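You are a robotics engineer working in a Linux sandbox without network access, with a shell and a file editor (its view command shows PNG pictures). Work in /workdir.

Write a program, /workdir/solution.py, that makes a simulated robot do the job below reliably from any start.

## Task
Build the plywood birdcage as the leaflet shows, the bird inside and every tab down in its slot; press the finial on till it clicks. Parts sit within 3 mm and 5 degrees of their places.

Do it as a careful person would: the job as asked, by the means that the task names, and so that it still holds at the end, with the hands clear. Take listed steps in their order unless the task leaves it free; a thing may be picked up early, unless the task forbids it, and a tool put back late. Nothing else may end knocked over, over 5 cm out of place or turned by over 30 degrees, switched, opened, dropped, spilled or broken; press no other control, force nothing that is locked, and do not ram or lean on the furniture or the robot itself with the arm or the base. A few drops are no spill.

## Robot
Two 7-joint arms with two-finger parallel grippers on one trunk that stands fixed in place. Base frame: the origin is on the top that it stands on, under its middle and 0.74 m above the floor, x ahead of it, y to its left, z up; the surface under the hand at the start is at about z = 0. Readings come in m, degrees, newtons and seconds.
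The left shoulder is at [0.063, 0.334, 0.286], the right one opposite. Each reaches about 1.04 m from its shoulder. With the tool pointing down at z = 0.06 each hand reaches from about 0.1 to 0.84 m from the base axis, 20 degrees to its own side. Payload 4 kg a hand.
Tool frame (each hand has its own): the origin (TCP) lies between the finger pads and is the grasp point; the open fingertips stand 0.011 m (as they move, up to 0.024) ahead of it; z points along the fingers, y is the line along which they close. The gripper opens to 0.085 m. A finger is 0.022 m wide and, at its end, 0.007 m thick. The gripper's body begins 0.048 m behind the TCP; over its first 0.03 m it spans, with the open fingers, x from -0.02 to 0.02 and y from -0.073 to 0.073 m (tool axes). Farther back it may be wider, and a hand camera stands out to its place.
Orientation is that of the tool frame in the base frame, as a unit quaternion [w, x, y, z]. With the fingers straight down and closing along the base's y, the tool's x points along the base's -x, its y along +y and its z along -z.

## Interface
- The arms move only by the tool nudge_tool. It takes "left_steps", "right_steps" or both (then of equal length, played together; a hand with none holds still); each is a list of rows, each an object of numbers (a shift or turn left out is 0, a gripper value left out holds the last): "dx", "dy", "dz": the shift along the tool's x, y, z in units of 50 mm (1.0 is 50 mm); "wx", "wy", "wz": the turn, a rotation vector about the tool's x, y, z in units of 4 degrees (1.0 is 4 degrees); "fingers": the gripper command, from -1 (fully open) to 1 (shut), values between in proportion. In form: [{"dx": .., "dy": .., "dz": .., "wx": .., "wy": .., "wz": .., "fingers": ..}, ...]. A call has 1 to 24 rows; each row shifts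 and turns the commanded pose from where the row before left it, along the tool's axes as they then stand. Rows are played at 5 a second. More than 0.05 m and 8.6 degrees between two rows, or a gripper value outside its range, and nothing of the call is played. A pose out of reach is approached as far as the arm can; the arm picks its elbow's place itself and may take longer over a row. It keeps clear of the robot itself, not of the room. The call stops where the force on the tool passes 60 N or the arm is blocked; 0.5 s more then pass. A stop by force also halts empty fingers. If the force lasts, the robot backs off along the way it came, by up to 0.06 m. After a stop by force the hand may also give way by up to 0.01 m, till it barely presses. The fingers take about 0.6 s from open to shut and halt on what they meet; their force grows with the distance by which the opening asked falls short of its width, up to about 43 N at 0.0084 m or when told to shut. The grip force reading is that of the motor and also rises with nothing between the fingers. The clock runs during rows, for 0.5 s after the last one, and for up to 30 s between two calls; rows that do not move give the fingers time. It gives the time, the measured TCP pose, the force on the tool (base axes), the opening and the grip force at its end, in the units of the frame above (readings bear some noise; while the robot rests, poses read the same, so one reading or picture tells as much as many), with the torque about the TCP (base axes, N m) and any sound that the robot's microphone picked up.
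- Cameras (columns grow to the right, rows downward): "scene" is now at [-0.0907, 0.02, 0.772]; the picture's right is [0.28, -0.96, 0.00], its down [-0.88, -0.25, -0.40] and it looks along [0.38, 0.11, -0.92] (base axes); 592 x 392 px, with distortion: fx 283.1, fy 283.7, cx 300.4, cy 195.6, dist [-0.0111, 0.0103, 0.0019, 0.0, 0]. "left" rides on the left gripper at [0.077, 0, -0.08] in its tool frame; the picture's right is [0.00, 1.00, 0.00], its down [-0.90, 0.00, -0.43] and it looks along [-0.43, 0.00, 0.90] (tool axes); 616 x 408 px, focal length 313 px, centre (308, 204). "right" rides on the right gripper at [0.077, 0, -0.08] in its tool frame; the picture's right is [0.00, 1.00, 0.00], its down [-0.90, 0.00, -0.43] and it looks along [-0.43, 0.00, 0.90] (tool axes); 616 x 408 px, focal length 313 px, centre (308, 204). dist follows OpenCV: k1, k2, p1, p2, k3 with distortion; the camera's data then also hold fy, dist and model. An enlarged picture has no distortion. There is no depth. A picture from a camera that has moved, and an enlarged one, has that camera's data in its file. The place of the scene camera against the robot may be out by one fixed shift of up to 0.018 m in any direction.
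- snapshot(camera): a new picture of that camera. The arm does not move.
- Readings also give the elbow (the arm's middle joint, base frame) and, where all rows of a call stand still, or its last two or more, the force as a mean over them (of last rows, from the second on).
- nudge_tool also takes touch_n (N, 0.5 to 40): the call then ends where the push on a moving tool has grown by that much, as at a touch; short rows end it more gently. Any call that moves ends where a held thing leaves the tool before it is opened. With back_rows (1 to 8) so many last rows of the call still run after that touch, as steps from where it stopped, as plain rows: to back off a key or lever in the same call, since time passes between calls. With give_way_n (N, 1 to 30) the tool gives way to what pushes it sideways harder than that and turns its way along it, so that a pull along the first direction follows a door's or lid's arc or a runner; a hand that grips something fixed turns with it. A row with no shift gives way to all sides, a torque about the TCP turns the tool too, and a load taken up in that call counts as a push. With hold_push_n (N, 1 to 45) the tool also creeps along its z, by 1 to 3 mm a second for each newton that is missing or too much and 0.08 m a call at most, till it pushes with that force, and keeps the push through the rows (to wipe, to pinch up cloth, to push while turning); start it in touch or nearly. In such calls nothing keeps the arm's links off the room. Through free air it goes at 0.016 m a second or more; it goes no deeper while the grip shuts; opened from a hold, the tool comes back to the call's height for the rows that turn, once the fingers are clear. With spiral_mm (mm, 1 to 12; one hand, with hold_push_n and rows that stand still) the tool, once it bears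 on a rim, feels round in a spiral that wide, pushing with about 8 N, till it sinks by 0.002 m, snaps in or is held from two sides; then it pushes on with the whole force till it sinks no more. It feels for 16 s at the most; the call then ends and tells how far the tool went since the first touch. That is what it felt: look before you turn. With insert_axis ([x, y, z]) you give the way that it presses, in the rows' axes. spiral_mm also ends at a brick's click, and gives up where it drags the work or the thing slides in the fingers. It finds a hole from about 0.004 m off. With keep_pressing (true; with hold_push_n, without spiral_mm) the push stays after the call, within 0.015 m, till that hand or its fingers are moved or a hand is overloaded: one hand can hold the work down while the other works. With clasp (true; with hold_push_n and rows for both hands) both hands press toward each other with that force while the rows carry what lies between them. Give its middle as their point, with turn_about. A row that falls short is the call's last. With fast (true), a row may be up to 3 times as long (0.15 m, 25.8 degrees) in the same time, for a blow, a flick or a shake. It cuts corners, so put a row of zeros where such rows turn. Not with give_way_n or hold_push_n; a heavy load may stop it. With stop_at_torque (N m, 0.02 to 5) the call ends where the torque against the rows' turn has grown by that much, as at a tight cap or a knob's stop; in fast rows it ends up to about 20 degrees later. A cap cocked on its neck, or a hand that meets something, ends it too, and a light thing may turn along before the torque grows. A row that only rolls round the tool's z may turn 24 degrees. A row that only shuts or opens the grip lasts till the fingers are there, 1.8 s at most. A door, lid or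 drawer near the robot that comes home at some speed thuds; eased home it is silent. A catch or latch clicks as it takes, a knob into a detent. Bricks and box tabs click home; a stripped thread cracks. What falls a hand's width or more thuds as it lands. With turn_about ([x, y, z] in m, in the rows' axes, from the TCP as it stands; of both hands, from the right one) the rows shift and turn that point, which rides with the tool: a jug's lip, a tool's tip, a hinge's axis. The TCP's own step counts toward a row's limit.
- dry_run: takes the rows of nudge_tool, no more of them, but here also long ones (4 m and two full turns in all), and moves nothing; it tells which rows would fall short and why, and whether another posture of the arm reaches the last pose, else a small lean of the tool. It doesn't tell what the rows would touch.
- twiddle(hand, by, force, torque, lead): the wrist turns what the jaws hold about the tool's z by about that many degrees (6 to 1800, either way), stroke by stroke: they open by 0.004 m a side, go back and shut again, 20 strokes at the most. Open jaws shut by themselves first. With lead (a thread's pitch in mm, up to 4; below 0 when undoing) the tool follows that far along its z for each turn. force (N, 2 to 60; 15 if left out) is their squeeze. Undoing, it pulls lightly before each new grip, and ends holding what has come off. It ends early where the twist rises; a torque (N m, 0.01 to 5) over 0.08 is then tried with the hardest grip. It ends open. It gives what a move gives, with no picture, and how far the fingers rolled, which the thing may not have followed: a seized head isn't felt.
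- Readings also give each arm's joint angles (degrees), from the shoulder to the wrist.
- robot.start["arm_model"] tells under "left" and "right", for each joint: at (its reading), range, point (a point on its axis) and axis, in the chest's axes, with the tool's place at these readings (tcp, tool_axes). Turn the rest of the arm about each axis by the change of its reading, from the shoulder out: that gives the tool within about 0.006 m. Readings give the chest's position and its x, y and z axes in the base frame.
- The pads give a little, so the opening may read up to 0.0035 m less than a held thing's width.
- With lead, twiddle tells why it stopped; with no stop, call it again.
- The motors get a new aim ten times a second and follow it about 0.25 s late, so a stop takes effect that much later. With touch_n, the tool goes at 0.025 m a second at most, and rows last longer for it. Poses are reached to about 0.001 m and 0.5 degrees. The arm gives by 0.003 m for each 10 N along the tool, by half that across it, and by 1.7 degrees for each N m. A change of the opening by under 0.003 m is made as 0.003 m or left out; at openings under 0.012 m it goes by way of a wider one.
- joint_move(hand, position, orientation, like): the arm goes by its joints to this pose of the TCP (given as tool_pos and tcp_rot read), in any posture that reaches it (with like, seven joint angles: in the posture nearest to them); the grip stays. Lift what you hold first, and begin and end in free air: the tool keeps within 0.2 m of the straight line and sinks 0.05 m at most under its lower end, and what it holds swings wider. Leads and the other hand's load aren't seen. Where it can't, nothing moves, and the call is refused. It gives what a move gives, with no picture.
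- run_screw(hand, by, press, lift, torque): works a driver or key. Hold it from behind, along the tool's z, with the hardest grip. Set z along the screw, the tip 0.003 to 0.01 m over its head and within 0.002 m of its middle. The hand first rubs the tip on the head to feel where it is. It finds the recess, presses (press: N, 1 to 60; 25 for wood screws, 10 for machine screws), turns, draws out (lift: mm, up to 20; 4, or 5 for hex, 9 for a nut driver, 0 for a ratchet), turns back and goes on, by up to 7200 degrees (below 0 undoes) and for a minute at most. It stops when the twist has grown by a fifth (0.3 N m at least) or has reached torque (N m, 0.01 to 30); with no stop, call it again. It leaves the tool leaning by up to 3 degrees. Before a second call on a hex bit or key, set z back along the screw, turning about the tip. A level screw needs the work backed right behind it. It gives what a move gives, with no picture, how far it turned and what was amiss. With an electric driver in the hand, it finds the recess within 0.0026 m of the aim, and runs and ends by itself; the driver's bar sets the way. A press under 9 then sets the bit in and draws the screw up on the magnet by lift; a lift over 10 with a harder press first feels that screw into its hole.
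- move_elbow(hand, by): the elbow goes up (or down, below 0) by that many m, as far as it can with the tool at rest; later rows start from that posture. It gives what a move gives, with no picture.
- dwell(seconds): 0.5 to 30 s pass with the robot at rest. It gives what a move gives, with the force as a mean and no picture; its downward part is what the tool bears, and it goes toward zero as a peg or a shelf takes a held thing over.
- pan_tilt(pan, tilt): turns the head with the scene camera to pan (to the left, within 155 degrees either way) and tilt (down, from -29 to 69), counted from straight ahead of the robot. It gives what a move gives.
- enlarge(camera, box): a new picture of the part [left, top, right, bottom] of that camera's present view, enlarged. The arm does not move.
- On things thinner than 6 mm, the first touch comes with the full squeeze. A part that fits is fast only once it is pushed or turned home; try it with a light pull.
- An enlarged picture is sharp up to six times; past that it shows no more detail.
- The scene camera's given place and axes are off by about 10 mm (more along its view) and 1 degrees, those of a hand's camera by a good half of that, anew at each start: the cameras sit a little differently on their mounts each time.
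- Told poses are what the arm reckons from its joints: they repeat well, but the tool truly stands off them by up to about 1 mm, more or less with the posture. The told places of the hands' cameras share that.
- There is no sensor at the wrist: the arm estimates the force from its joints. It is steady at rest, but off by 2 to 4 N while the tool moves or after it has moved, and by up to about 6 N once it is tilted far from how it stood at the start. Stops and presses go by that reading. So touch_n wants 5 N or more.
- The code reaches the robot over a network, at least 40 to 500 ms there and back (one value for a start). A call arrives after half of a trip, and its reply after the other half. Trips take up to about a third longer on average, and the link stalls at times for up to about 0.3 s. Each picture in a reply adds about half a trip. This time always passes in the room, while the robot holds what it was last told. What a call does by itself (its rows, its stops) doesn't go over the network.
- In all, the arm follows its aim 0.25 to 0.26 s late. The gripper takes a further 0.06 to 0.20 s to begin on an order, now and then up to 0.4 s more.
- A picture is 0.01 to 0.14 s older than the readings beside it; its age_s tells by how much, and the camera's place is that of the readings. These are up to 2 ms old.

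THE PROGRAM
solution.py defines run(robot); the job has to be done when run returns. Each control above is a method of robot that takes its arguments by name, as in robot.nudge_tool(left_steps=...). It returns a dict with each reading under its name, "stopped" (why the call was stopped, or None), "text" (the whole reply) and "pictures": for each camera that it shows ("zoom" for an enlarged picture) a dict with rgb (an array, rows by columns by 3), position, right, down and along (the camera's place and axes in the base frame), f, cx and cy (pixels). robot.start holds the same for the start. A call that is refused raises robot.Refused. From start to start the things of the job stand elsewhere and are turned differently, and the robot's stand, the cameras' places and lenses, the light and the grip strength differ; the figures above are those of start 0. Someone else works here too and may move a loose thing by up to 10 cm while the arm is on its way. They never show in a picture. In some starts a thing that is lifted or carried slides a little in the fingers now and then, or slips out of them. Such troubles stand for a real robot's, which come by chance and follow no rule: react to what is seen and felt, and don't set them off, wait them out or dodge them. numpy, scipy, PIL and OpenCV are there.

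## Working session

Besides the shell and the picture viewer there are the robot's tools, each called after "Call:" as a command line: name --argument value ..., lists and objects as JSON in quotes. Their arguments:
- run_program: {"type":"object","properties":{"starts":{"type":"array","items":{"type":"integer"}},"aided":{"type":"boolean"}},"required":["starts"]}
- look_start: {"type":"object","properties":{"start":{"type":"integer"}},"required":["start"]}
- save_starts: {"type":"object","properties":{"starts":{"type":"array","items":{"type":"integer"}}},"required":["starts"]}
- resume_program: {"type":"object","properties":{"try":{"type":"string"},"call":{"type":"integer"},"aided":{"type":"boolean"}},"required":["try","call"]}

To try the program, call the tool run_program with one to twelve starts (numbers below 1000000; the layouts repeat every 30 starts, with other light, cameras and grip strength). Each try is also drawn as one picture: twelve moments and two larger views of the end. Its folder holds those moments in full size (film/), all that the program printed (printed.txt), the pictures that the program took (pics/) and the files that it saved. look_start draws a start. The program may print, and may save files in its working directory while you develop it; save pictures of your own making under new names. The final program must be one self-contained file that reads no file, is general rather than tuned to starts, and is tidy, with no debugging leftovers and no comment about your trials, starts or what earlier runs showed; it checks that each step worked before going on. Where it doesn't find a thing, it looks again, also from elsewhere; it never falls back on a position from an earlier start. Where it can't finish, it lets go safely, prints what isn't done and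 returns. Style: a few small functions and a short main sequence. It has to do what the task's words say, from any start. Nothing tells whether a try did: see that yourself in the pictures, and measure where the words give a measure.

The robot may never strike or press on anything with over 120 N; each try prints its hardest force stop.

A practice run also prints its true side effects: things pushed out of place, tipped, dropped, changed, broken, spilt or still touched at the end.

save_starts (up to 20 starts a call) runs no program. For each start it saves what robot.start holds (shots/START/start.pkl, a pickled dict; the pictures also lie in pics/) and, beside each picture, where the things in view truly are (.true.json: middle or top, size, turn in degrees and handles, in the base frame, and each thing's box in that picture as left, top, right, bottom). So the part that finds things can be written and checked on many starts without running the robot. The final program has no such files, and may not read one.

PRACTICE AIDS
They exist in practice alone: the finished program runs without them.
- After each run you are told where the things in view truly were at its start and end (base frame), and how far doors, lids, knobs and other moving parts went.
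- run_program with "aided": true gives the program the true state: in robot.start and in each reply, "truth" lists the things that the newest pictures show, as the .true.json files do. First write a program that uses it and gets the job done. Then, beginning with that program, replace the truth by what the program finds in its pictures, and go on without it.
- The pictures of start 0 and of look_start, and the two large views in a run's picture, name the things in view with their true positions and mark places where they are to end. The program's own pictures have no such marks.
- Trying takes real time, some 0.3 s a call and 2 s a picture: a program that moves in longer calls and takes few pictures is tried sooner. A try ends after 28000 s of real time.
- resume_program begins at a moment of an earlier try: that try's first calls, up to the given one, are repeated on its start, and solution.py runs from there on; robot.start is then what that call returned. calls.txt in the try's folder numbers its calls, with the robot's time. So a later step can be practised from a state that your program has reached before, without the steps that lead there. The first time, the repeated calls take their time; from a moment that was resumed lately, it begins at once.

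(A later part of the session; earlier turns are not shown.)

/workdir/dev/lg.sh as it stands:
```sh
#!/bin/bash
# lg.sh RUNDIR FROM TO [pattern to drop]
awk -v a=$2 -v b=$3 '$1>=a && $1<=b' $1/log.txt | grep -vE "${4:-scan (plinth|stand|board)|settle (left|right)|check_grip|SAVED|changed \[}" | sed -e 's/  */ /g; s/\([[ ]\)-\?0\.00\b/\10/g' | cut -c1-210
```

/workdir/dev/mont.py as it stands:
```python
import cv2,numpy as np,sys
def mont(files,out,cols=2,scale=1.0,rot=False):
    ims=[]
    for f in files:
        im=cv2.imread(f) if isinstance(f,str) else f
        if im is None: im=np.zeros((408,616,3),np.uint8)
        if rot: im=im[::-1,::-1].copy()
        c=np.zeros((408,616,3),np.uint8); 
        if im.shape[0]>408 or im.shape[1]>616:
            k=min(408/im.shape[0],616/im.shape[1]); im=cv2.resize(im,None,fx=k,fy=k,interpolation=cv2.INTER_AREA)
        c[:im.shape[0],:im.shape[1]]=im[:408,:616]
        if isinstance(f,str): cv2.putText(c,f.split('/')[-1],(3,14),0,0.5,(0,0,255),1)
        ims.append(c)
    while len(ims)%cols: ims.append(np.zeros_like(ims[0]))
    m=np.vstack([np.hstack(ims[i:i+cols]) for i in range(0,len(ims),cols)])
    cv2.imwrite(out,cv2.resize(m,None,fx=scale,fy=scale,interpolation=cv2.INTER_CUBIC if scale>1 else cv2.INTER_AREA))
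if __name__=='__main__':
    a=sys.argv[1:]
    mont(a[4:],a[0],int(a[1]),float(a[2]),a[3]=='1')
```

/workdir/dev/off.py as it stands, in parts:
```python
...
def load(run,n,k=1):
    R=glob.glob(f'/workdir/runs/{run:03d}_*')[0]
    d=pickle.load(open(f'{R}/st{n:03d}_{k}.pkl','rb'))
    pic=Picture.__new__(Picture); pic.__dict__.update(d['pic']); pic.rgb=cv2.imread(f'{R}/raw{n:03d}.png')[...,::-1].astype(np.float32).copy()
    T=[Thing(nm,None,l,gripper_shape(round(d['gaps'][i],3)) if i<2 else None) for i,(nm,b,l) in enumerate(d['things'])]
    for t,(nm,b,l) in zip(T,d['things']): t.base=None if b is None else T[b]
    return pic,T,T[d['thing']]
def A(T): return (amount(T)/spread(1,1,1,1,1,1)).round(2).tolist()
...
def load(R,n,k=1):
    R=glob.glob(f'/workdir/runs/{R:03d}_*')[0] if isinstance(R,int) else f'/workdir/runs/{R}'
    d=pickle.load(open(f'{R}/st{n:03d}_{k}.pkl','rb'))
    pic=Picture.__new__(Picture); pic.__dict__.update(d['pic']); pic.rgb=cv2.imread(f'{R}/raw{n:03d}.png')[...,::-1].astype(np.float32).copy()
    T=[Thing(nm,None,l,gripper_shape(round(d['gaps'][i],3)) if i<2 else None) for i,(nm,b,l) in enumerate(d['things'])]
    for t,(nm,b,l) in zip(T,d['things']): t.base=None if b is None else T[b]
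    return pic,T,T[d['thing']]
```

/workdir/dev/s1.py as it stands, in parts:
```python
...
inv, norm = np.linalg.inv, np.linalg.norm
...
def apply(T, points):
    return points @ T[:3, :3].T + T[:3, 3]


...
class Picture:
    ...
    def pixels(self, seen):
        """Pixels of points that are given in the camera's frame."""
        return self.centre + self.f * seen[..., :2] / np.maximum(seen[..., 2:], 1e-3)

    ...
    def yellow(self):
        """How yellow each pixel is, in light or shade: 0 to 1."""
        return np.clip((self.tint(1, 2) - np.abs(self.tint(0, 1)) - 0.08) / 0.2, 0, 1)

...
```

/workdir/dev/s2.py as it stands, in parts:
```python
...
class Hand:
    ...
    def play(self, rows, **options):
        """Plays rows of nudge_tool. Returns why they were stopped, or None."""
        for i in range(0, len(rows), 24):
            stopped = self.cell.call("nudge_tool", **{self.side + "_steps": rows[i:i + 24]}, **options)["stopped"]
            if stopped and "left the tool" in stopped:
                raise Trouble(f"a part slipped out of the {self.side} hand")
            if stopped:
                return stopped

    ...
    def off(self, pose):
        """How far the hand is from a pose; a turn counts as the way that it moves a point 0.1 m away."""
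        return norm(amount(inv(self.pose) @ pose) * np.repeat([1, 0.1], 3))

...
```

View /tmp/m.png

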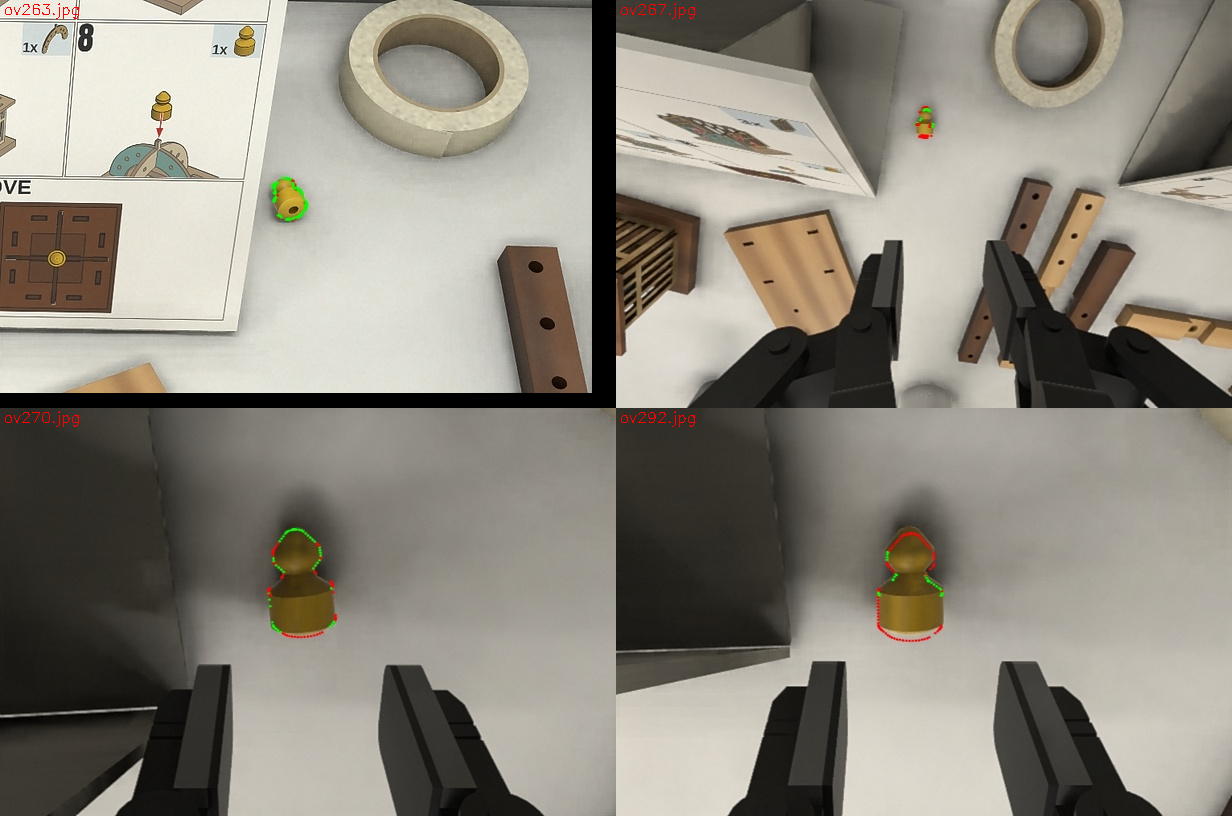

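```bash
cd /workdir; dev/lg.sh runs/032_start8 300 360 'best (board|stand|plinth)|regroup'; cat > /tmp/a.py <<'E'
exec(open('/workdir/dev/off.py').read())
ims=[]
for n in (267,270,292):
    pic,T,t=load('032_start8',n,1)
    print(pic.grey, pic.f, A(t.pose))
    ims.append(np.hstack([pic.rgb[...,::-1], np.repeat(pic.yellow[...,None]*255,3,2)]))
cv2.imwrite('/tmp/m.png',np.vstack(ims))
E
python3 /tmp/a.py
```

```text
301 575 spot_finial finial
305 582 best finial [0.97 0.78 0.56 0.56] moved 1.3 [515.07 -234.43 9.96 -180.00 84.00 -173.75]
305 582 best finial [0.93] moved 1.3 [515.94 -235.43 9.98 179.98 83.95 -167.84]
305 582 lay_elsewhere finial
305 582 plan finial right 1 seat [-12.62 90.00 23.96 180.00 84.00 180.00] calls 0
305 582 pick finial
309 590 best finial [0.86 0.75 0.60 0.57] moved 6.8 [513.99 -228.88 9.96 -180.00 84.00 -173.75]
309 590 best finial [0.56] moved 1.5 [515.51 -229.12 9.97 180.00 83.99 -173.46]
312 595 best finial [0.51] moved 1.5 [514.46 -230.20 9.96 -180.00 84.01 -169.65]
313 596 grasp finial
316 601 = gap 0.0173 inhand [0.47 0 0.64 0 -0.22 0] J [-6, 43, -28, 99, 27, 45, -25] TRUE finial-est [-0.39 -0.44 0.36] yaw 59.0 tilt 103 calls 3
316 601 set_down finial 0.032
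321 622 spot_finial finial
328 634 best finial [0.61 0.60 0.58 0.52] moved 15.5 [335.67 -104.93 23.96 180.00 84.00 -13.89]
328 634 best finial [0.51] moved 0.4 [335.42 -104.61 23.96 180.00 84.02 -15.67]
328 634 plan finial right 0 seat [0 0 48.00 0 0 -60.00] calls 0
328 634 pick finial
333 645 best finial [0.74 0.72 0.69 0.68] moved 18.0 [317.40 -103.74 23.96 180.00 84.00 -150.63]
333 645 best finial [0.39] moved 0.0 [317.40 -103.74 23.96 180.00 84.00 -150.63]
333 645 TROUBLE the finial is not where it was
346 669 spot_finial finial
352 679 best finial [0.62 0.60 0.58 0.51] moved 15.5 [335.67 -104.94 23.96 180.00 84.00 -13.89]
352 679 best finial [0.57] moved 0.4 [335.37 -104.69 23.96 180.00 84.02 -15.64]
352 679 plan finial right 0 seat [0 0 48.00 0 0 -60.00] calls 0
352 679 pick finial
357 690 best finial [0.78 0.77 0.74 0.72] moved 19.6 [316.77 -98.48 23.96 180.00 84.00 170.62]
357 690 best finial [0.46] moved 0.0 [316.77 -98.48 23.96 180.00 84.00 170.62]
357 690 TROUBLE the finial is not where it was
[159. 150. 140.] 312.8 [515.0, -226.79, 9.96, 0.0, 96.0, 0.0]
[159. 150. 140.] 577.4 [513.33, -227.74, 9.96, -3.0, 95.97, 2.7]
[159. 150. 140.] 580.3 [513.38, -229.71, 9.96, -6.75, 95.83, 6.08][ WARN:0@0.616] global loadsave.cpp:1063 imwrite_ Unsupported depth image for selected encoder is fallbacked to CV_8U.
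```

View /tmp/m.png

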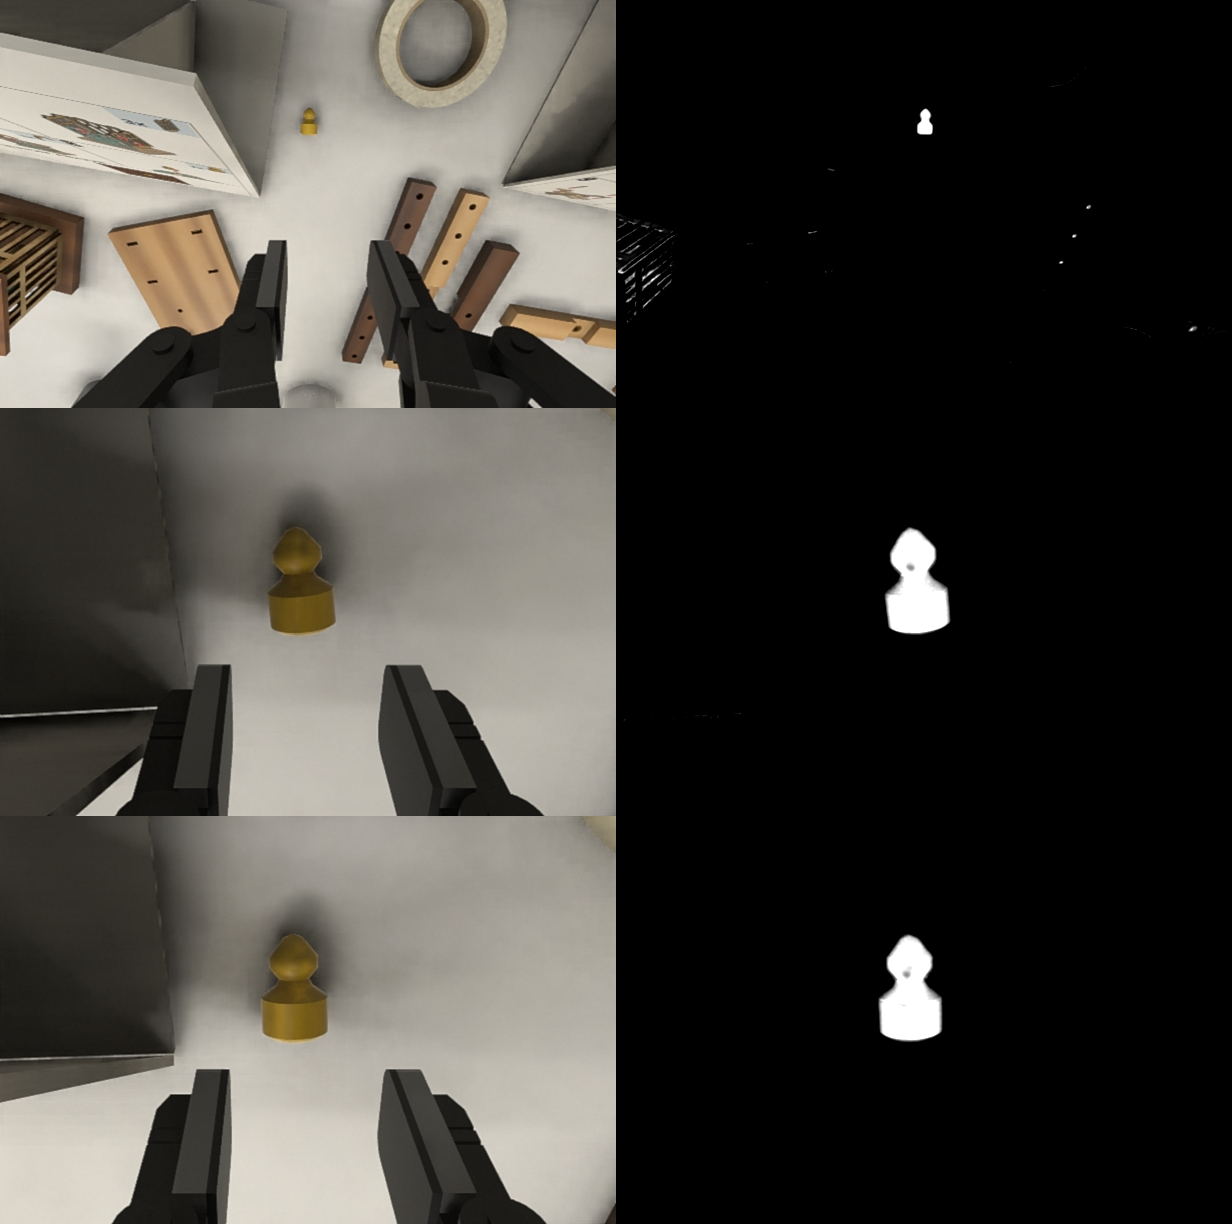

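```bash
cd /workdir; ls runs | tr '\n' ' '; echo; head -3 runs/032_start13/calls.txt; sed -n 60,75p runs/032_start13/calls.txt | cut -c1-200; for d in runs/*; do n=$(wc -l < $d/calls.txt 2>/dev/null); e=$(grep -hE "left the tool" $d/log.txt $d/printed.txt 2>/dev/null| grep -v TROUBLE | sed -E 's/ +/ /g; s/the commanded.*//; s/stopped in //; s/: the held thing left the tool;//; s/nudge_tool//' | tr '\n' ';' | cut -c1-260); g=$(grep -cE "= gap|grasp " $d/log.txt 2>/dev/null); [ -n "$e" ] && echo "$d calls $n: $e"; done
```

```text
003_start1 004_start0 005_start0 006_start0 007_start0 008_start1 008_start2 008_start3 009_start1 010_start10 010_start2 010_start3 010_start5 010_start6 010_start7 010_start8 010_start9 011_start0 011_start11 011_start17 011_start27 012_start0 013_start0 014_start0 015_start2 016_start2 017_start2 018_start2 019_start2 020_start2 021_start2 022_start2 023_start2 024_start2 025_start0 025_start14 025_start3 025_start9 026_start3 027_start14 028_start14 029_start11 029_start3 029_start4 029_start9 030_start3 031_start3 032_start13 032_start16 032_start24 032_start6 032_start8 032_start9 
1 8.1 s joint_move
2 15.7 s joint_move
3 17.3 s joint_move
60 137.6 s nudge_tool
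61 137.7 s enlarge
62 140.5 s nudge_tool
63 142.1 s nudge_tool
64 142.2 s enlarge
65 143.6 s nudge_tool
66 145.9 s nudge_tool
67 147.9 s nudge_tool
68 149.5 s nudge_tool
69 151.6 s joint_move
70 154.3 s nudge_tool
71 154.4 s enlarge
72 159.3 s nudge_tool
73 160.1 s nudge_tool
74 161.4 s nudge_tool
75 162.9 s nudge_tool
runs/022_start2 calls 149: 149 239 !  row 6 (left hand) ;<run_path>.Trouble: the left hand was stopped (row 6 (left hand) ;
runs/025_start9 calls 292: 125 249 !  row 6 (right hand) ;side: the right hand was stopped (row 6 (right hand) ;
runs/029_start9 calls 363: 104 210 !  row 5 (right hand) ;
runs/032_start13 calls 200:  72 159 !  heard: thud | row 5 (right hand) ;
runs/032_start16 calls 424: 224 463 !  row 6 (left hand) ;336 675 !  heard: thud | row 7 (left hand) ;
runs/032_start24 calls 660: 133 244 !  row 1 (right hand) ;609 1026 !  heard: thud | row 21 (right hand) ;
runs/032_start6 calls 538: 274 494 !  heard: thud | row 6 (right hand) ;
runs/032_start9 calls 421: 214 406 !  row 4 (left hand) ;bash: runs/003_start1/calls.txt: No such file or directory
```

```bash
cd /workdir; for d in runs/*; do [ -f $d/calls.txt ] || continue; n=$(wc -l < $d/calls.txt); echo "$d $n $(tail -1 $d/printed.txt 2>/dev/null | cut -c1-90)"; done | awk '$2>100'; ls runs/032_start13; dev/lg.sh runs/032_start13 56 76; dev/lg.sh runs/032_start6 256 276;  dev/lg.sh runs/032_start16 322 338
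```

```text
runs/014_start0 164 
runs/015_start2 121 <run_path>.Trouble: the door does not go in
runs/016_start2 210 <run_path>.Trouble: the side does not go in
runs/017_start2 339 <run_path>.Trouble: done
runs/018_start2 151 <run_path>.Trouble: done
runs/019_start2 266 <run_path>.Trouble: done
runs/021_start2 197 <run_path>.Trouble: the side does not go in
runs/022_start2 149 <run_path>.Trouble: the left hand was stopped (stopped in row 6 (left hand): the held thin
runs/023_start2 275 <run_path>.Trouble: the finial could not be put in
runs/024_start2 267 <run_path>.Trouble: the finial could not be put in
runs/025_start0 298 <run_path>.Trouble: the finial could not be put in
runs/025_start14 264 <run_path>.Trouble: the finial could not be put in
runs/025_start9 292 <run_path>.Trouble: the spiked arch could not be put in
runs/027_start14 282 
runs/028_start14 385 
runs/029_start11 331 ALL DONE True
runs/029_start3 347 ALL DONE True
runs/029_start4 378 ALL DONE True
runs/029_start9 363 <run_path>.Trouble: joint_move was refused (it found no way there; nothing moved)
runs/030_start3 304 
runs/031_start3 350 ALL DONE True
runs/032_start13 200 FAILED bird too many setbacks
runs/032_start16 424 FAILED finial too many setbacks
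runs/032_start24 660 FAILED spiked arch too many setbacks
runs/032_start6 538 FAILED finial too many setbacks
runs/032_start8 466 FAILED finial too many setbacks
runs/032_start9 421 ALL DONE True
calls.txt
film
film.png
job0.pkl
log.txt
ov004.jpg
ov006.jpg
ov008.jpg
ov010.jpg
ov012.jpg
ov014.jpg
ov016.jpg
ov018.jpg
ov020.jpg
ov022.jpg
ov024.jpg
ov026.jpg
ov032.jpg
ov034.jpg
ov036.jpg
ov038.jpg
ov040.jpg
ov042.jpg
ov044.jpg
ov046.jpg
ov048.jpg
ov054.jpg
ov056.jpg
ov061.jpg
ov064.jpg
ov071.jpg
ov078.jpg
ov080.jpg
ov082.jpg
ov086.jpg
ov089.jpg
ov094.jpg
ov096.jpg
ov098.jpg
ov103.jpg
ov106.jpg
ov112.jpg
ov114.jpg
ov116.jpg
ov120.jpg
ov123.jpg
ov128.jpg
ov130.jpg
ov132.jpg
ov137.jpg
ov139.jpg
ov146.jpg
ov149.jpg
ov152.jpg
ov156.jpg
ov159.jpg
ov165.jpg
ov168.jpg
ov171.jpg
ov176.jpg
ov178.jpg
ov185.jpg
ov188.jpg
ov191.jpg
ov195.jpg
ov197.jpg
pics
printed.txt
raw004.png
raw006.png
raw008.png
raw010.png
raw012.png
raw014.png
raw016.png
raw018.png
raw020.png
raw022.png
raw024.png
raw026.png
raw032.png
raw034.png
raw036.png
raw038.png
raw040.png
raw042.png
raw044.png
raw046.png
raw048.png
raw054.png
raw061.png
raw064.png
raw071.png
raw078.png
raw080.png
raw082.png
raw086.png
raw089.png
raw094.png
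raw096.png
raw098.png
raw103.png
raw106.png
raw112.png
raw114.png
raw116.png
raw120.png
raw123.png
raw128.png
raw130.png
raw132.png
raw137.png
raw139.png
raw146.png
raw149.png
raw152.png
raw156.png
raw159.png
raw165.png
raw168.png
raw171.png
raw176.png
raw178.png
raw185.png
raw188.png
raw191.png
raw195.png
raw197.png
solution.py
st004_1.pkl
st004_2.pkl
st004_3.pkl
st004_4.pkl
st006_1.pkl
st006_2.pkl
st006_3.pkl
st006_4.pkl
st008_1.pkl
st008_2.pkl
st008_3.pkl
st008_4.pkl
st010_1.pkl
st010_2.pkl
st010_3.pkl
st010_4.pkl
st012_1.pkl
st012_2.pkl
st012_3.pkl
st014_1.pkl
st014_2.pkl
st014_3.pkl
st016_1.pkl
st016_2.pkl
st016_3.pkl
st018_1.pkl
st018_2.pkl
st018_3.pkl
st020_1.pkl
st020_2.pkl
st020_3.pkl
st022_1.pkl
st022_2.pkl
st022_3.pkl
st024_1.pkl
st024_2.pkl
st024_3.pkl
st026_1.pkl
st026_2.pkl
st026_3.pkl
st032_1.pkl
st032_2.pkl
st032_3.pkl
st032_4.pkl
st034_1.pkl
st034_2.pkl
st034_3.pkl
st036_1.pkl
st036_2.pkl
st036_3.pkl
st038_1.pkl
st038_2.pkl
st038_3.pkl
st040_1.pkl
st040_2.pkl
st040_3.pkl
st042_1.pkl
st042_2.pkl
st042_3.pkl
st044_1.pkl
st044_2.pkl
st044_3.pkl
st046_1.pkl
st046_2.pkl
st046_3.pkl
st048_1.pkl
st048_2.pkl
st048_3.pkl
st054_1.pkl
st054_2.pkl
st054_3.pkl
st054_4.pkl
st061_1.pkl
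st061_2.pkl
st061_3.pkl
st061_4.pkl
st064_1.pkl
st064_2.pkl
st064_3.pkl
st064_4.pkl
st071_1.pkl
st071_2.pkl
st071_3.pkl
st071_4.pkl
st078_1.pkl
st078_2.pkl
st078_3.pkl
st078_4.pkl
st080_1.pkl
st080_2.pkl
st080_3.pkl
st080_4.pkl
st082_1.pkl
st082_2.pkl
st082_3.pkl
st082_4.pkl
st086_1.pkl
st086_2.pkl
st086_3.pkl
st086_4.pkl
st089_1.pkl
st089_2.pkl
st089_3.pkl
st089_4.pkl
st094_1.pkl
st094_2.pkl
st094_3.pkl
st094_4.pkl
st096_1.pkl
st096_2.pkl
st096_3.pkl
st096_4.pkl
st098_1.pkl
st098_2.pkl
st098_3.pkl
st098_4.pkl
st103_1.pkl
st103_2.pkl
st103_3.pkl
st103_4.pkl
st106_1.pkl
st106_2.pkl
st106_3.pkl
st106_4.pkl
st112_1.pkl
st112_2.pkl
st112_3.pkl
st112_4.pkl
st114_1.pkl
st114_2.pkl
st114_3.pkl
st114_4.pkl
st116_1.pkl
st116_2.pkl
st116_3.pkl
st116_4.pkl
st120_1.pkl
st120_2.pkl
st120_3.pkl
st120_4.pkl
st123_1.pkl
st123_2.pkl
st123_3.pkl
st123_4.pkl
st128_1.pkl
st128_2.pkl
st128_3.pkl
st128_4.pkl
st130_1.pkl
st130_2.pkl
st130_3.pkl
st130_4.pkl
st132_1.pkl
st132_2.pkl
st132_3.pkl
st132_4.pkl
st137_1.pkl
st137_2.pkl
st137_3.pkl
st137_4.pkl
st139_1.pkl
st139_2.pkl
st139_3.pkl
st139_4.pkl
st146_1.pkl
st146_2.pkl
st146_3.pkl
st146_4.pkl
st149_1.pkl
st149_2.pkl
st149_3.pkl
st149_4.pkl
st152_1.pkl
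st152_2.pkl
st152_3.pkl
st152_4.pkl
st156_1.pkl
st156_2.pkl
st156_3.pkl
st156_4.pkl
st159_1.pkl
st159_2.pkl
st159_3.pkl
st159_4.pkl
st165_1.pkl
st165_2.pkl
st165_3.pkl
st165_4.pkl
st168_1.pkl
st168_2.pkl
st168_3.pkl
st168_4.pkl
st171_1.pkl
st171_2.pkl
st171_3.pkl
st171_4.pkl
st176_1.pkl
st176_2.pkl
st176_3.pkl
st176_4.pkl
st178_1.pkl
st178_2.pkl
st178_3.pkl
st178_4.pkl
st185_1.pkl
st185_2.pkl
st185_3.pkl
st185_4.pkl
st188_1.pkl
st188_2.pkl
st188_3.pkl
st188_4.pkl
st191_1.pkl
st191_2.pkl
st191_3.pkl
st191_4.pkl
st195_1.pkl
st195_2.pkl
st195_3.pkl
st195_4.pkl
st197_1.pkl
st197_2.pkl
st197_3.pkl
st197_4.pkl
 56 127 plan bird right 0 seat [0 0 18.00 0 0 0] calls 0
 56 127 pick bird
 61 138 best board [0.71 0.70] moved 3.8 [328.82 -0.34 0.22 0 -0.01 -86.10]
 64 142 best board [0.76] moved 0.5 [328.76 -0.01 0.64 0.03 0.01 -86.05]
 64 142 scan bird 0.91 [0 0 0 0 0 0]
 64 142 fit bird 0.87 [0.48 0.06 0.13 0.06 -0.35 -0.04] -> [334.60 24.97 14.79 0.10 -0.34 -86.08]
 65 144 grasp bird
 68 150 = gap 0.0059 inhand [-0.05 0 -0.28 0 0.40 0] J [22, 43, -50, 101, 40, 56, 6] TRUE bird-est [0.10 0.04 -0.58] yaw -86.0 tilt 0 calls 3
 68 150 insert bird
 71 154 best plinth [0.94 0.94] moved 0.6 [299.71 200.46 0.29 0 0 -79.97]
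 72 159 ! nudge_tool heard: thud | stopped in row 5 (right hand): the held thing left the tool; the commanded pose is now the measured one [[-0.2, 1.3, 0.1]] []
 72 159 TROUBLE a part slipped out of the right hand
 72 159 regroup bird
256 447 best finial [1.00 0.96 0.51 0.50] moved 5.7 [422.28 115.94 9.96 180.00 84.00 -156.88]
256 447 best finial [0.57] moved 0.5 [421.87 115.69 9.97 -180.00 83.99 -156.35]
256 447 plan finial right 0 seat [0 0 48.00 0 0 120.00] calls 0
256 447 pick finial
260 460 best finial [0.93 0.87 0.66 0.61] moved 2.0 [422.02 117.65 9.96 -180.00 84.00 -160.00]
260 460 best finial [0.75] moved 1.2 [421.60 116.49 9.96 180.00 84.00 -155.77]
263 464 best finial [0.68] moved 0.6 [422.07 116.92 9.97 180.00 83.97 -155.66]
265 466 grasp finial
268 471 = gap 0.0172 inhand [0.13 0 -0.19 0 0.11 0] J [37, 58, -28, 63, 23, 69, -39] TRUE finial-est [-0.52 0.22 0.69] yaw 75.0 tilt 102 calls 3
268 471 insert finial
274 494 ! nudge_tool heard: thud | stopped in row 6 (right hand): the held thing left the tool; the commanded pose is now the measured one [[1.9, 0.7, -2.8]] []
274 494 TROUBLE a part slipped out of the right hand
274 494 regroup finial
322 644 best finial [0.81 0.52 0.41 0.39] moved 24.9 [336.97 8.69 27.96 180.00 84.00 62.86]
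322 644 best finial [0.25] moved 0.0 [336.97 8.69 27.96 180.00 84.00 62.86]
323 644 best finial [0.94 0.66 0.50 0.45] moved 24.1 [472.85 -21.50 9.96 -180.00 84.00 -36.67]
323 644 best finial [0.66] moved 0.6 [473.46 -21.41 9.97 -180.00 83.99 -34.94]
323 644 lay_elsewhere finial
323 644 plan finial left 0 seat [-12.62 90.00 23.96 180.00 84.00 180.00] calls 0
323 644 pick finial
326 652 best finial [0.99 0.93 0.77 0.76] moved 0.5 [473.10 -21.12 9.96 180.00 84.00 -38.75]
326 652 best finial [0.93] moved 1.4 [473.53 -19.81 9.95 -180.00 84.04 -34.44]
329 656 best finial [0.75] moved 1.0 [474.46 -19.53 9.97 -180.00 83.97 -33.17]
330 657 grasp finial
333 663 = gap 0.0172 inhand [-0.29 0 0.93 0 -0.10 0] J [19, 52, -38, 84, 36, 56, -34] TRUE finial-est [-0.43 0.53 0.08] yaw 94.0 tilt 102 calls 3
333 663 set_down finial 0.032
336 675 ! nudge_tool heard: thud | stopped in row 7 (left hand): the held thing left the tool; the commanded pose is now the measured one [[0.4, -1.6, 2.0]] []
336 675 TROUBLE a part slipped out of the left hand
336 675 TROUBLE a part slipped out of the left hand
336 675 regroup finial
```

```bash
cd /workdir/runs; python3 ../dev/mont.py /tmp/m.png 2 1 0 032_start13/ov064.jpg 032_start13/raw071.png 032_start13/ov078.jpg 032_start13/ov082.jpg; sed -n 66,74p 032_start13/calls.txt; ls 032_start13/film; dev/lg.sh 2>/dev/null; cd ..; dev/lg.sh runs/032_start24 596 612
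```

```text
66 145.9 s nudge_tool
67 147.9 s nudge_tool
68 149.5 s nudge_tool
69 151.6 s joint_move
70 154.3 s nudge_tool
71 154.4 s enlarge
72 159.3 s nudge_tool
73 160.1 s nudge_tool
74 161.4 s nudge_tool
00_0s.png
01_23s.png
02_52s.png
03_75s.png
04_101s.png
05_127s.png
06_163s.png
07_197s.png
08_247s.png
09_294s.png
10_364s.png
11_411s.png
597 1002 settle (-2.2, 0)[-2.02 -0.32 -0.16 0.10 -0.15 0.07] calls 3
598 1003 settle (-2.2, 0)[-1.80 -0.32 10.48 0.12 -0.03 0.07] calls 1
599 1004 lower 7 [-1.71 -0.40 19.38 0.12 -0.03 0.18] [-0.2, 2.2, 1.7] TRUE spiked arch-est [4.04 0.64 3.25] yaw 22.0 tilt 5 calls 1
600 1006 lower 12 [-1.12 -0.25 19.74 0.10 -0.15 0.07] [0.1, 1.7, 2.5] TRUE spiked arch-est [4.61 1.29 2.89] yaw 22.0 tilt 5 calls 1
601 1007 TROUBLE the spiked arch does not go in
601 1007 regroup spiked arch
606 1018 best board [0.92 0.92 0.92] moved 2.1 [345.11 -187.62 0 0 0 -83.73]
607 1018 best stand [0.96 0.96 0.96 0.80] moved 0.0 [317.33 173.56 0 0 0 86.36]
608 1018 best plinth [0.57 0.54 0.11 0.07] moved 1.7 [356.95 3.06 0 0 0 -67.21]
608 1018 regrip spiked arch
609 1026 ! nudge_tool heard: thud | stopped in row 21 (right hand): the held thing left the tool; the commanded pose is now the measured one [[0.3, 0.7, 1.9]] []
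609 1026 TROUBLE a part slipped out of the right hand
609 1026 TROUBLE a part slipped out of the right hand
609 1026 regroup spiked arch
```

View /tmp/m.png

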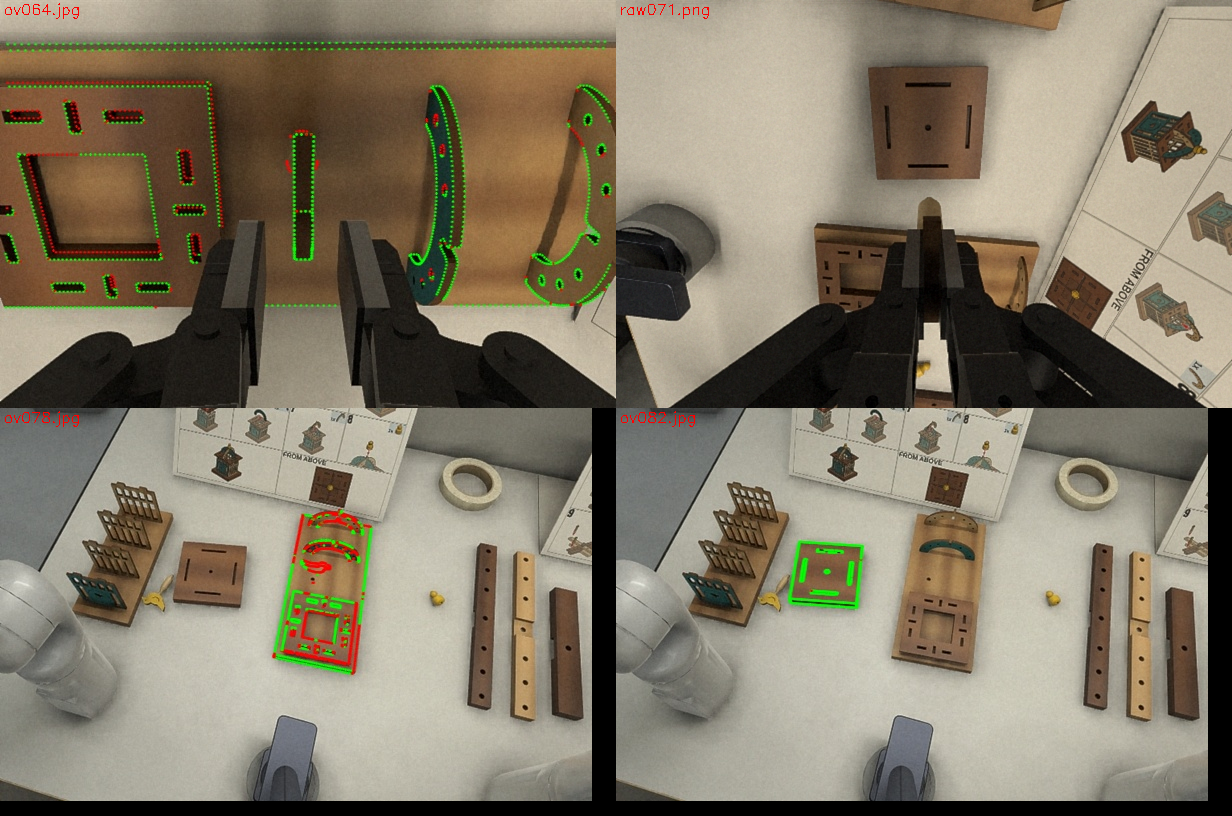

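```bash
cd /workdir; cat dev/ov.py; cat > /tmp/a.py <<'E'
exec(open('/workdir/dev/off.py').read())
ims=[]
for R in ('032_start13','032_start6','032_start8','032_start16','032_start24','032_start9'):
    L=open(f'/workdir/runs/{R}/log.txt').read().split('\n')
    i=[k for k,l in enumerate(L) if 'insert bird' in l][0]
    n=int(L[i+1].split()[0])
    pic,T,t=load(R,n,1)
    b=[x for x in T if x.name=='bird'][0]
    im=cv2.resize(pic.rgb[...,::-1].astype(np.uint8),None,fx=3,fy=3,interpolation=cv2.INTER_CUBIC)
    im=np.clip(im*1.5,0,255).astype(np.uint8)
    for p in pic.pixels(apply(inv(pic.pose)@b.pose,b.shape.point))[::2]:
        cv2.circle(im,(int(p[0]*3+1),int(p[1]*3+1)),1,(0,255,0),-1)
    ims.append(im[450:1100,760:1110])
cv2.imwrite('/tmp/m.png',np.hstack(ims))
E
python3 /tmp/a.py
```

```text
def overlay(pic, things, wanted):
    im = np.clip(pic.rgb[..., ::-1], 0, 255).astype(np.uint8).copy()
    pts, along, step = visible_edges(pic, things, wanted)
    if len(pts):
        at, across = edge_pixels(pic, apply(inv(pic.pose), pts), along @ pic.pose[:3, :3])
        off = find_edges(pic.showing(wanted[0]), at, across, step, 2.5)
        for u, o in zip(at, off):
            cv2.circle(im, (int(u[0]*16), int(u[1]*16)), 10, (0,255,0) if abs(o) < 1.2 else (0,0,255), -1, cv2.LINE_AA, 4)
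    return im
def show(T):
    return np.r_[T[:3,3]*1000, Rotation.from_matrix(T[:3,:3]).as_euler('xyz', degrees=True)].round(2).tolist()
```

View /tmp/m.png

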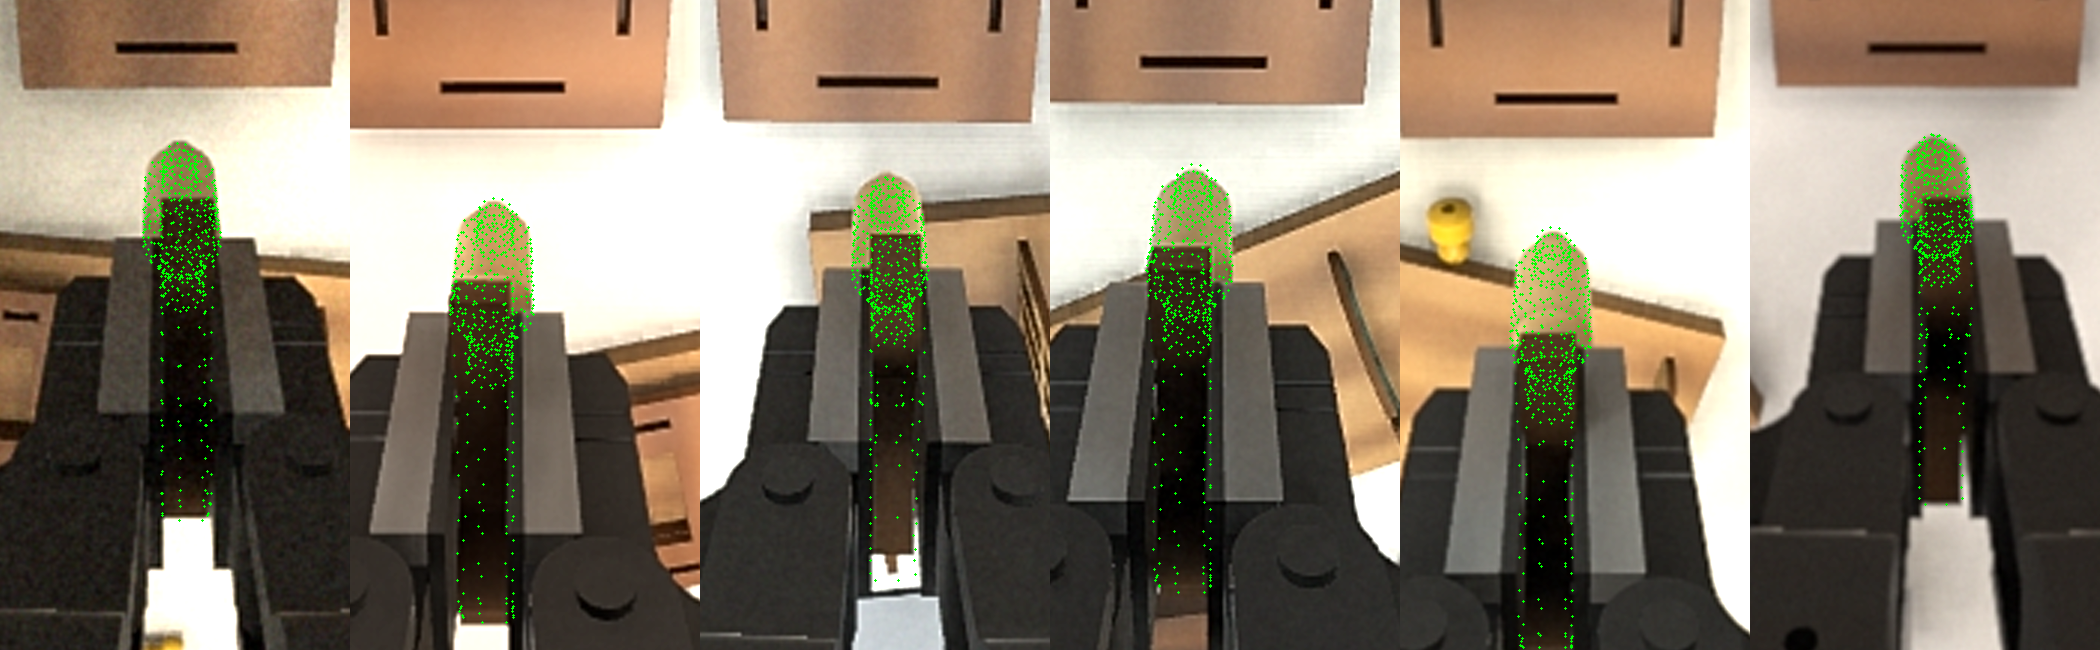

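```bash
cd /workdir; for R in 029_start3 029_start4 029_start11 029_start9 032_start6 032_start8 032_start9 032_start16 032_start24; do echo "$R: $(grep -E 'measure_hanging|measure_standing' runs/$R/log.txt | sed -E 's/.*inhand \[([^ ]+) [^ ]+ ([^ ]+) [^ ]+ ([^ ]+) .*TRUE (....).*/\4:\1,\2,\3/' | head -14 | tr '\n' ' ')"; done; dev/lg.sh runs/032_start24 222 300 'scan (plinth|stand|board)|SAVED|best (board|stand)'
```

```text
029_start3: 
029_start4: 
029_start11: 
029_start9: 
032_start6: bird:0.49,-0.35,-1.73 door:3.45,4.93,0.66 side:-0.95,0.65,-0.15 side:0.14,-0.92,-0.02 side:-0.50,-0.27,-0.00 roof:0.67,-0.58,0.16 slot:-0.02,0.94,-1.23 spik:1.15,0.48,-1.22 
032_start8: bird:0.19,4.17,-1.30 door:0.03,-0.09,0.91 side:0.17,-0.71,0.23 side:-0.91,-0.34,0.22 side:-0.02,0.41,-0.08 roof:0.50,1.05,-0.18 slot:0.10,5.04,0.57 spik:-1.41,1.11,0.34 
032_start9: bird:0.17,0.83,-0.19 door:0.00,1.15,-0.40 side:0.48,-0.58,-0.46 side:0.68,-0.15,-0.65 side:0.38,5.85,0.06 roof:-0.23,0.53,-0.11 slot:-0.14,0.66,0.56 spik:-1.12,0.04,-0.55 fini:6.84,-0.11,0.58 fini:-0.46,-0.02,0.10 fini:2.16,-0.29,0.13 fini:-0.43,-0.65,0.18 fini:0.10,0.33,0.29 fini:0.89,-0.12,-0.02 
032_start16: bird:1.01,-0.45,-0.43 door:-0.03,-0.22,-0.05 side:-0.18,-0.30,0.03 side:-0.34,-0.82,-0.18 side:1.45,-0.76,-0.34 roof:-0.55,0.06,-0.22 slot:0.07,-0.16,0.54 spik:0.85,-0.24,-1.76 
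032_start24: bird:-0.14,-0.49,0.15 door:-0.26,10.81,-0.26 side:-0.12,6.35,0.49 side:0.30,7.91,-0.21 side:-0.07,3.01,-0.02 roof:0.41,1.62,0.09 slot:0.17,0.54,0.25 spik:0.73,3.76,-0.20 spik:1.09,1.40,0.42 spik:1.23,-2.33,1.99 spik:3.41,-2.31,2.59 spik:3.68,-2.71,3.32 spik:5.22,-2.90,2.80 spik:6.46,-3.05,2.74 
226 422 scan slotted arch 0.80 [0 0 0 0 0 0]
226 422 fit slotted arch 0.87 [0.02 -0.09 0.04 -0.09 0.20 -0.04] -> [405.57 -182.36 14.38 -0.08 0.20 -83.65]
227 423 grasp slotted arch
230 429 = gap 0.004 inhand [0.07 0 0.42 0 0.04 0] J [8, 28, -19, 116, 14, 39, 60] TRUE slotted arch-est [-0.39 -0.68 -0.33] yaw -84.0 tilt 0 calls 3
230 429 insert slotted arch
232 431 best plinth [0.84 0.84] moved 0.5 [355.68 3.39 0.16 0 0.02 -68.00]
234 439 lower 7 [0.03 8.32 5.62 0.03 0.18 0.18] [-0.7, 1.1, 3.8] TRUE slotted arch-est [0.55 -0.37 -0.23] yaw -68.0 tilt 0 calls 1
237 441 best plinth [0.79] moved 0.2 [355.73 3.34 0.37 -0.01 0 -67.97]
237 441 scan slotted arch 0.64 [0 0 0 0 0 0]
237 441 fit slotted arch 0.68 [-0.29 0.24 0 -0.03 0.21 0.02] -> [355.45 3.60 130.87 0.01 0.41 -67.80]
237 441 measure_hanging inhand [0.17 0.26 0.54 0.03 0.25 -0.02] J [28, 29, -29, 97, 16, 58, 49] TRUE slotted arch-est [0.50 -0.46 -0.32] yaw -68.0 tilt 0 calls 5
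242 446 settle (0, 0)[0.74 -0.26 0.49 -0.02 0.24 0.17] calls 4
243 448 lower 7 [0.54 -0.50 -0.01 -0.02 0.24 0.17] [-1.5, -0.1, 3.9] TRUE slotted arch-est [-0.52 -0.57 -0.81] yaw -68.0 tilt 0 calls 1
247 451 best plinth [0.83] moved 0.9 [355.77 2.46 0.35 0.01 0 -67.82]
247 451 scan slotted arch 0.73 [0 0 0 0 0 0]
247 451 fit slotted arch 0.85 [-0.02 -0.24 0.12 0.05 0.01 0.03] -> [355.53 2.38 114.48 0.06 0.01 -67.80]
247 451 sits_right TrueTRUE slotted arch-est [-0.75 -0.45 -0.80] yaw -68.0 tilt 0 calls 2
247 451 plan spiked arch right 0 seat [0 0 6.00 0 0 90.00] calls 0
247 451 pick spiked arch
252 458 scan spiked arch 0.87 [0 0 0 0 0 0]
252 458 fit spiked arch 0.92 [0 -0.16 0 -0.19 0.07 -0.01] -> [465.21 -175.34 14.81 -0.19 0.06 -83.68]
253 459 grasp spiked arch
256 464 = gap 0.004 inhand [-0.13 0 -0.69 0 -0.26 0] J [5, 33, -19, 106, 15, 42, 64] TRUE spiked arch-est [-0.10 -0.69 -1.41] yaw -84.0 tilt 0 calls 3
256 464 insert spiked arch
258 469 best plinth [0.86 0.86] moved 0.4 [355.66 2.12 -0.02 0.05 0 -67.73]
260 478 lower 7 [0.28 42.71 9.95 0.13 0.47 -0.01] [0.7, 1.8, 2.0] TRUE spiked arch-est [0.18 0.28 -2.92] yaw 22.0 tilt 1 calls 1
263 480 best plinth [0.83] moved 0.6 [355.54 2.57 0.42 0.01 0 -67.79]
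263 480 scan spiked arch 0.40 [-1.36 0 0.09 0 0.27 0]
263 480 fit spiked arch 0.69 [0.40 0.41 -0.07 0.09 -0.22 -0.12] -> [354.59 2.20 146.05 0.02 0.04 22.14]
263 480 measure_hanging inhand [0.73 0.29 3.76 -0.09 -0.20 0.12] J [18, 35, -46, 92, 27, 66, 131] TRUE spiked arch-est [1.39 0.80 0.95] yaw 22.0 tilt 1 calls 5
269 486 settle (0, 0)[-0.22 0.37 0.04 0.02 0.05 -0.18] calls 5
270 487 settle (0, 0)[0.27 -0.26 -0.06 0.02 0.05 -0.18] calls 1
271 488 lower 7 [0.83 0.05 8.44 0.02 0.05 -0.18] [-0.2, 0.1, 4.3] TRUE spiked arch-est [1.70 0.07 1.15] yaw 22.0 tilt 1 calls 1
272 490 lower 12 [0.61 -0.50 7.54 0.02 0.05 -0.18] [-0.6, 0.9, 2.1] TRUE spiked arch-est [1.70 -0.33 2.05] yaw 22.0 tilt 1 calls 1
275 499 lower 7 [0.55 42.72 3.15 0.21 -0.22 0.27] [0.3, 0.5, 2.1] TRUE spiked arch-est [2.17 0.79 2.43] yaw 23.0 tilt 1 calls 1
278 501 best plinth [0.88] moved 0.4 [355.94 2.52 0.29 0.01 0 -67.79]
278 501 scan spiked arch 0.53 [-0.83 0 0.18 0 0.55 0]
278 501 fit spiked arch 0.64 [-0.04 0.08 0.03 0.07 0.08 0.01] -> [354.49 2.07 147.82 -0.02 0.69 22.15]
278 501 measure_hanging inhand [1.09 0.32 1.40 -0.16 0.42 0.11] J [18, 35, -47, 92, 27, 66, 131] TRUE spiked arch-est [2.23 0.80 -0.82] yaw 22.0 tilt 1 calls 5
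282 504 settle (0, 0)[-0.24 -0.07 -0.40 -0.04 0 -0.06] calls 3
283 506 settle (0, 0)[0.44 -0.24 1.10 -0.04 0 -0.06] calls 1
284 507 lower 7 [0.04 -0.21 10.14 -0.01 0.12 -0.06] [0.3, 1.3, 3.4] TRUE spiked arch-est [1.92 0.62 -0.42] yaw 22.0 tilt 0 calls 1
285 508 lower 12 [0.34 0.05 9.80 -0.04 0 -0.17] [0.2, 0.8, 2.7] TRUE spiked arch-est [2.80 0.28 -0.09] yaw 22.0 tilt 1 calls 1
288 518 lower 7 [-0.24 42.11 1.80 -0.04 0 0.42] [-0.4, 1.3, 3.0] TRUE spiked arch-est [3.23 0.56 2.91] yaw 23.0 tilt 0 calls 1
291 520 best plinth [0.84] moved 0.4 [355.76 2.87 0.41 0.01 0 -67.87]
291 520 scan spiked arch 0.38 [-0.83 0 0.37 0 1.09 0]
291 520 fit spiked arch 0.67 [-0.60 0.13 0.16 0.10 0.48 -0.04] -> [354.11 2.04 145.97 0.26 1.41 22.12]
291 520 measure_hanging inhand [1.23 0.35 -2.33 -0.26 1.99 0.14] J [18, 35, -47, 93, 28, 64, 130] TRUE spiked arch-est [3.25 0.83 -0.96] yaw 22.0 tilt 0 calls 5
293 522 settle (0, 1)[-0.39 0.75 -0.62 0.22 0.02 -0.01] calls 1
294 523 settle (0, 1)[0.38 1.32 1.72 0.25 0.13 -0.13] calls 1
295 525 lower 7 [0.43 0.93 10.88 -0.07 -0.27 -0.02] [-0.7, 0.6, 3.0] TRUE spiked arch-est [3.34 1.13 -1.29] yaw 22.0 tilt 2 calls 1
296 526 lower 12 [0.96 0.72 10.43 0.02 -0.41 -0.02] [-0.6, 1.4, 1.2] TRUE spiked arch-est [3.81 0.18 0.16] yaw 22.0 tilt 1 calls 1
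299 535 lower 7 [0.19 42.52 5.61 0.06 -0.18 0.10] [-1.4, 0.3, 2.4] TRUE spiked arch-est [3.17 0.73 -0.02] yaw 22.0 tilt 1 calls 1
```

```bash
cd /workdir; cat > /tmp/a.py <<'E'
exec(open('/workdir/dev/off.py').read())
ims=[]
for R,n in (('032_start24',263),('032_start24',291),('032_start8',None),('032_start9',None)):
    L=open(f'/workdir/runs/{R}/log.txt').read().split('\n')
    if n is None: n=int([l for l in L if 'measure_hanging' in l and 'spiked' in l][0].split()[0])
    a=cv2.imread(f'/workdir/runs/{R}/raw{n:03d}.png'); b=cv2.imread(f'/workdir/runs/{R}/ov{n:03d}.jpg')
    f=lambda im: cv2.resize(np.clip(im[:,230:390]*1.4,0,255).astype(np.uint8),None,fx=1.6,fy=2.4,interpolation=cv2.INTER_CUBIC)
    ims+= [f(a),f(b)]
cv2.imwrite('/tmp/m.png',np.hstack(ims))
E
python3 /tmp/a.py
```

```text
(no output)
```

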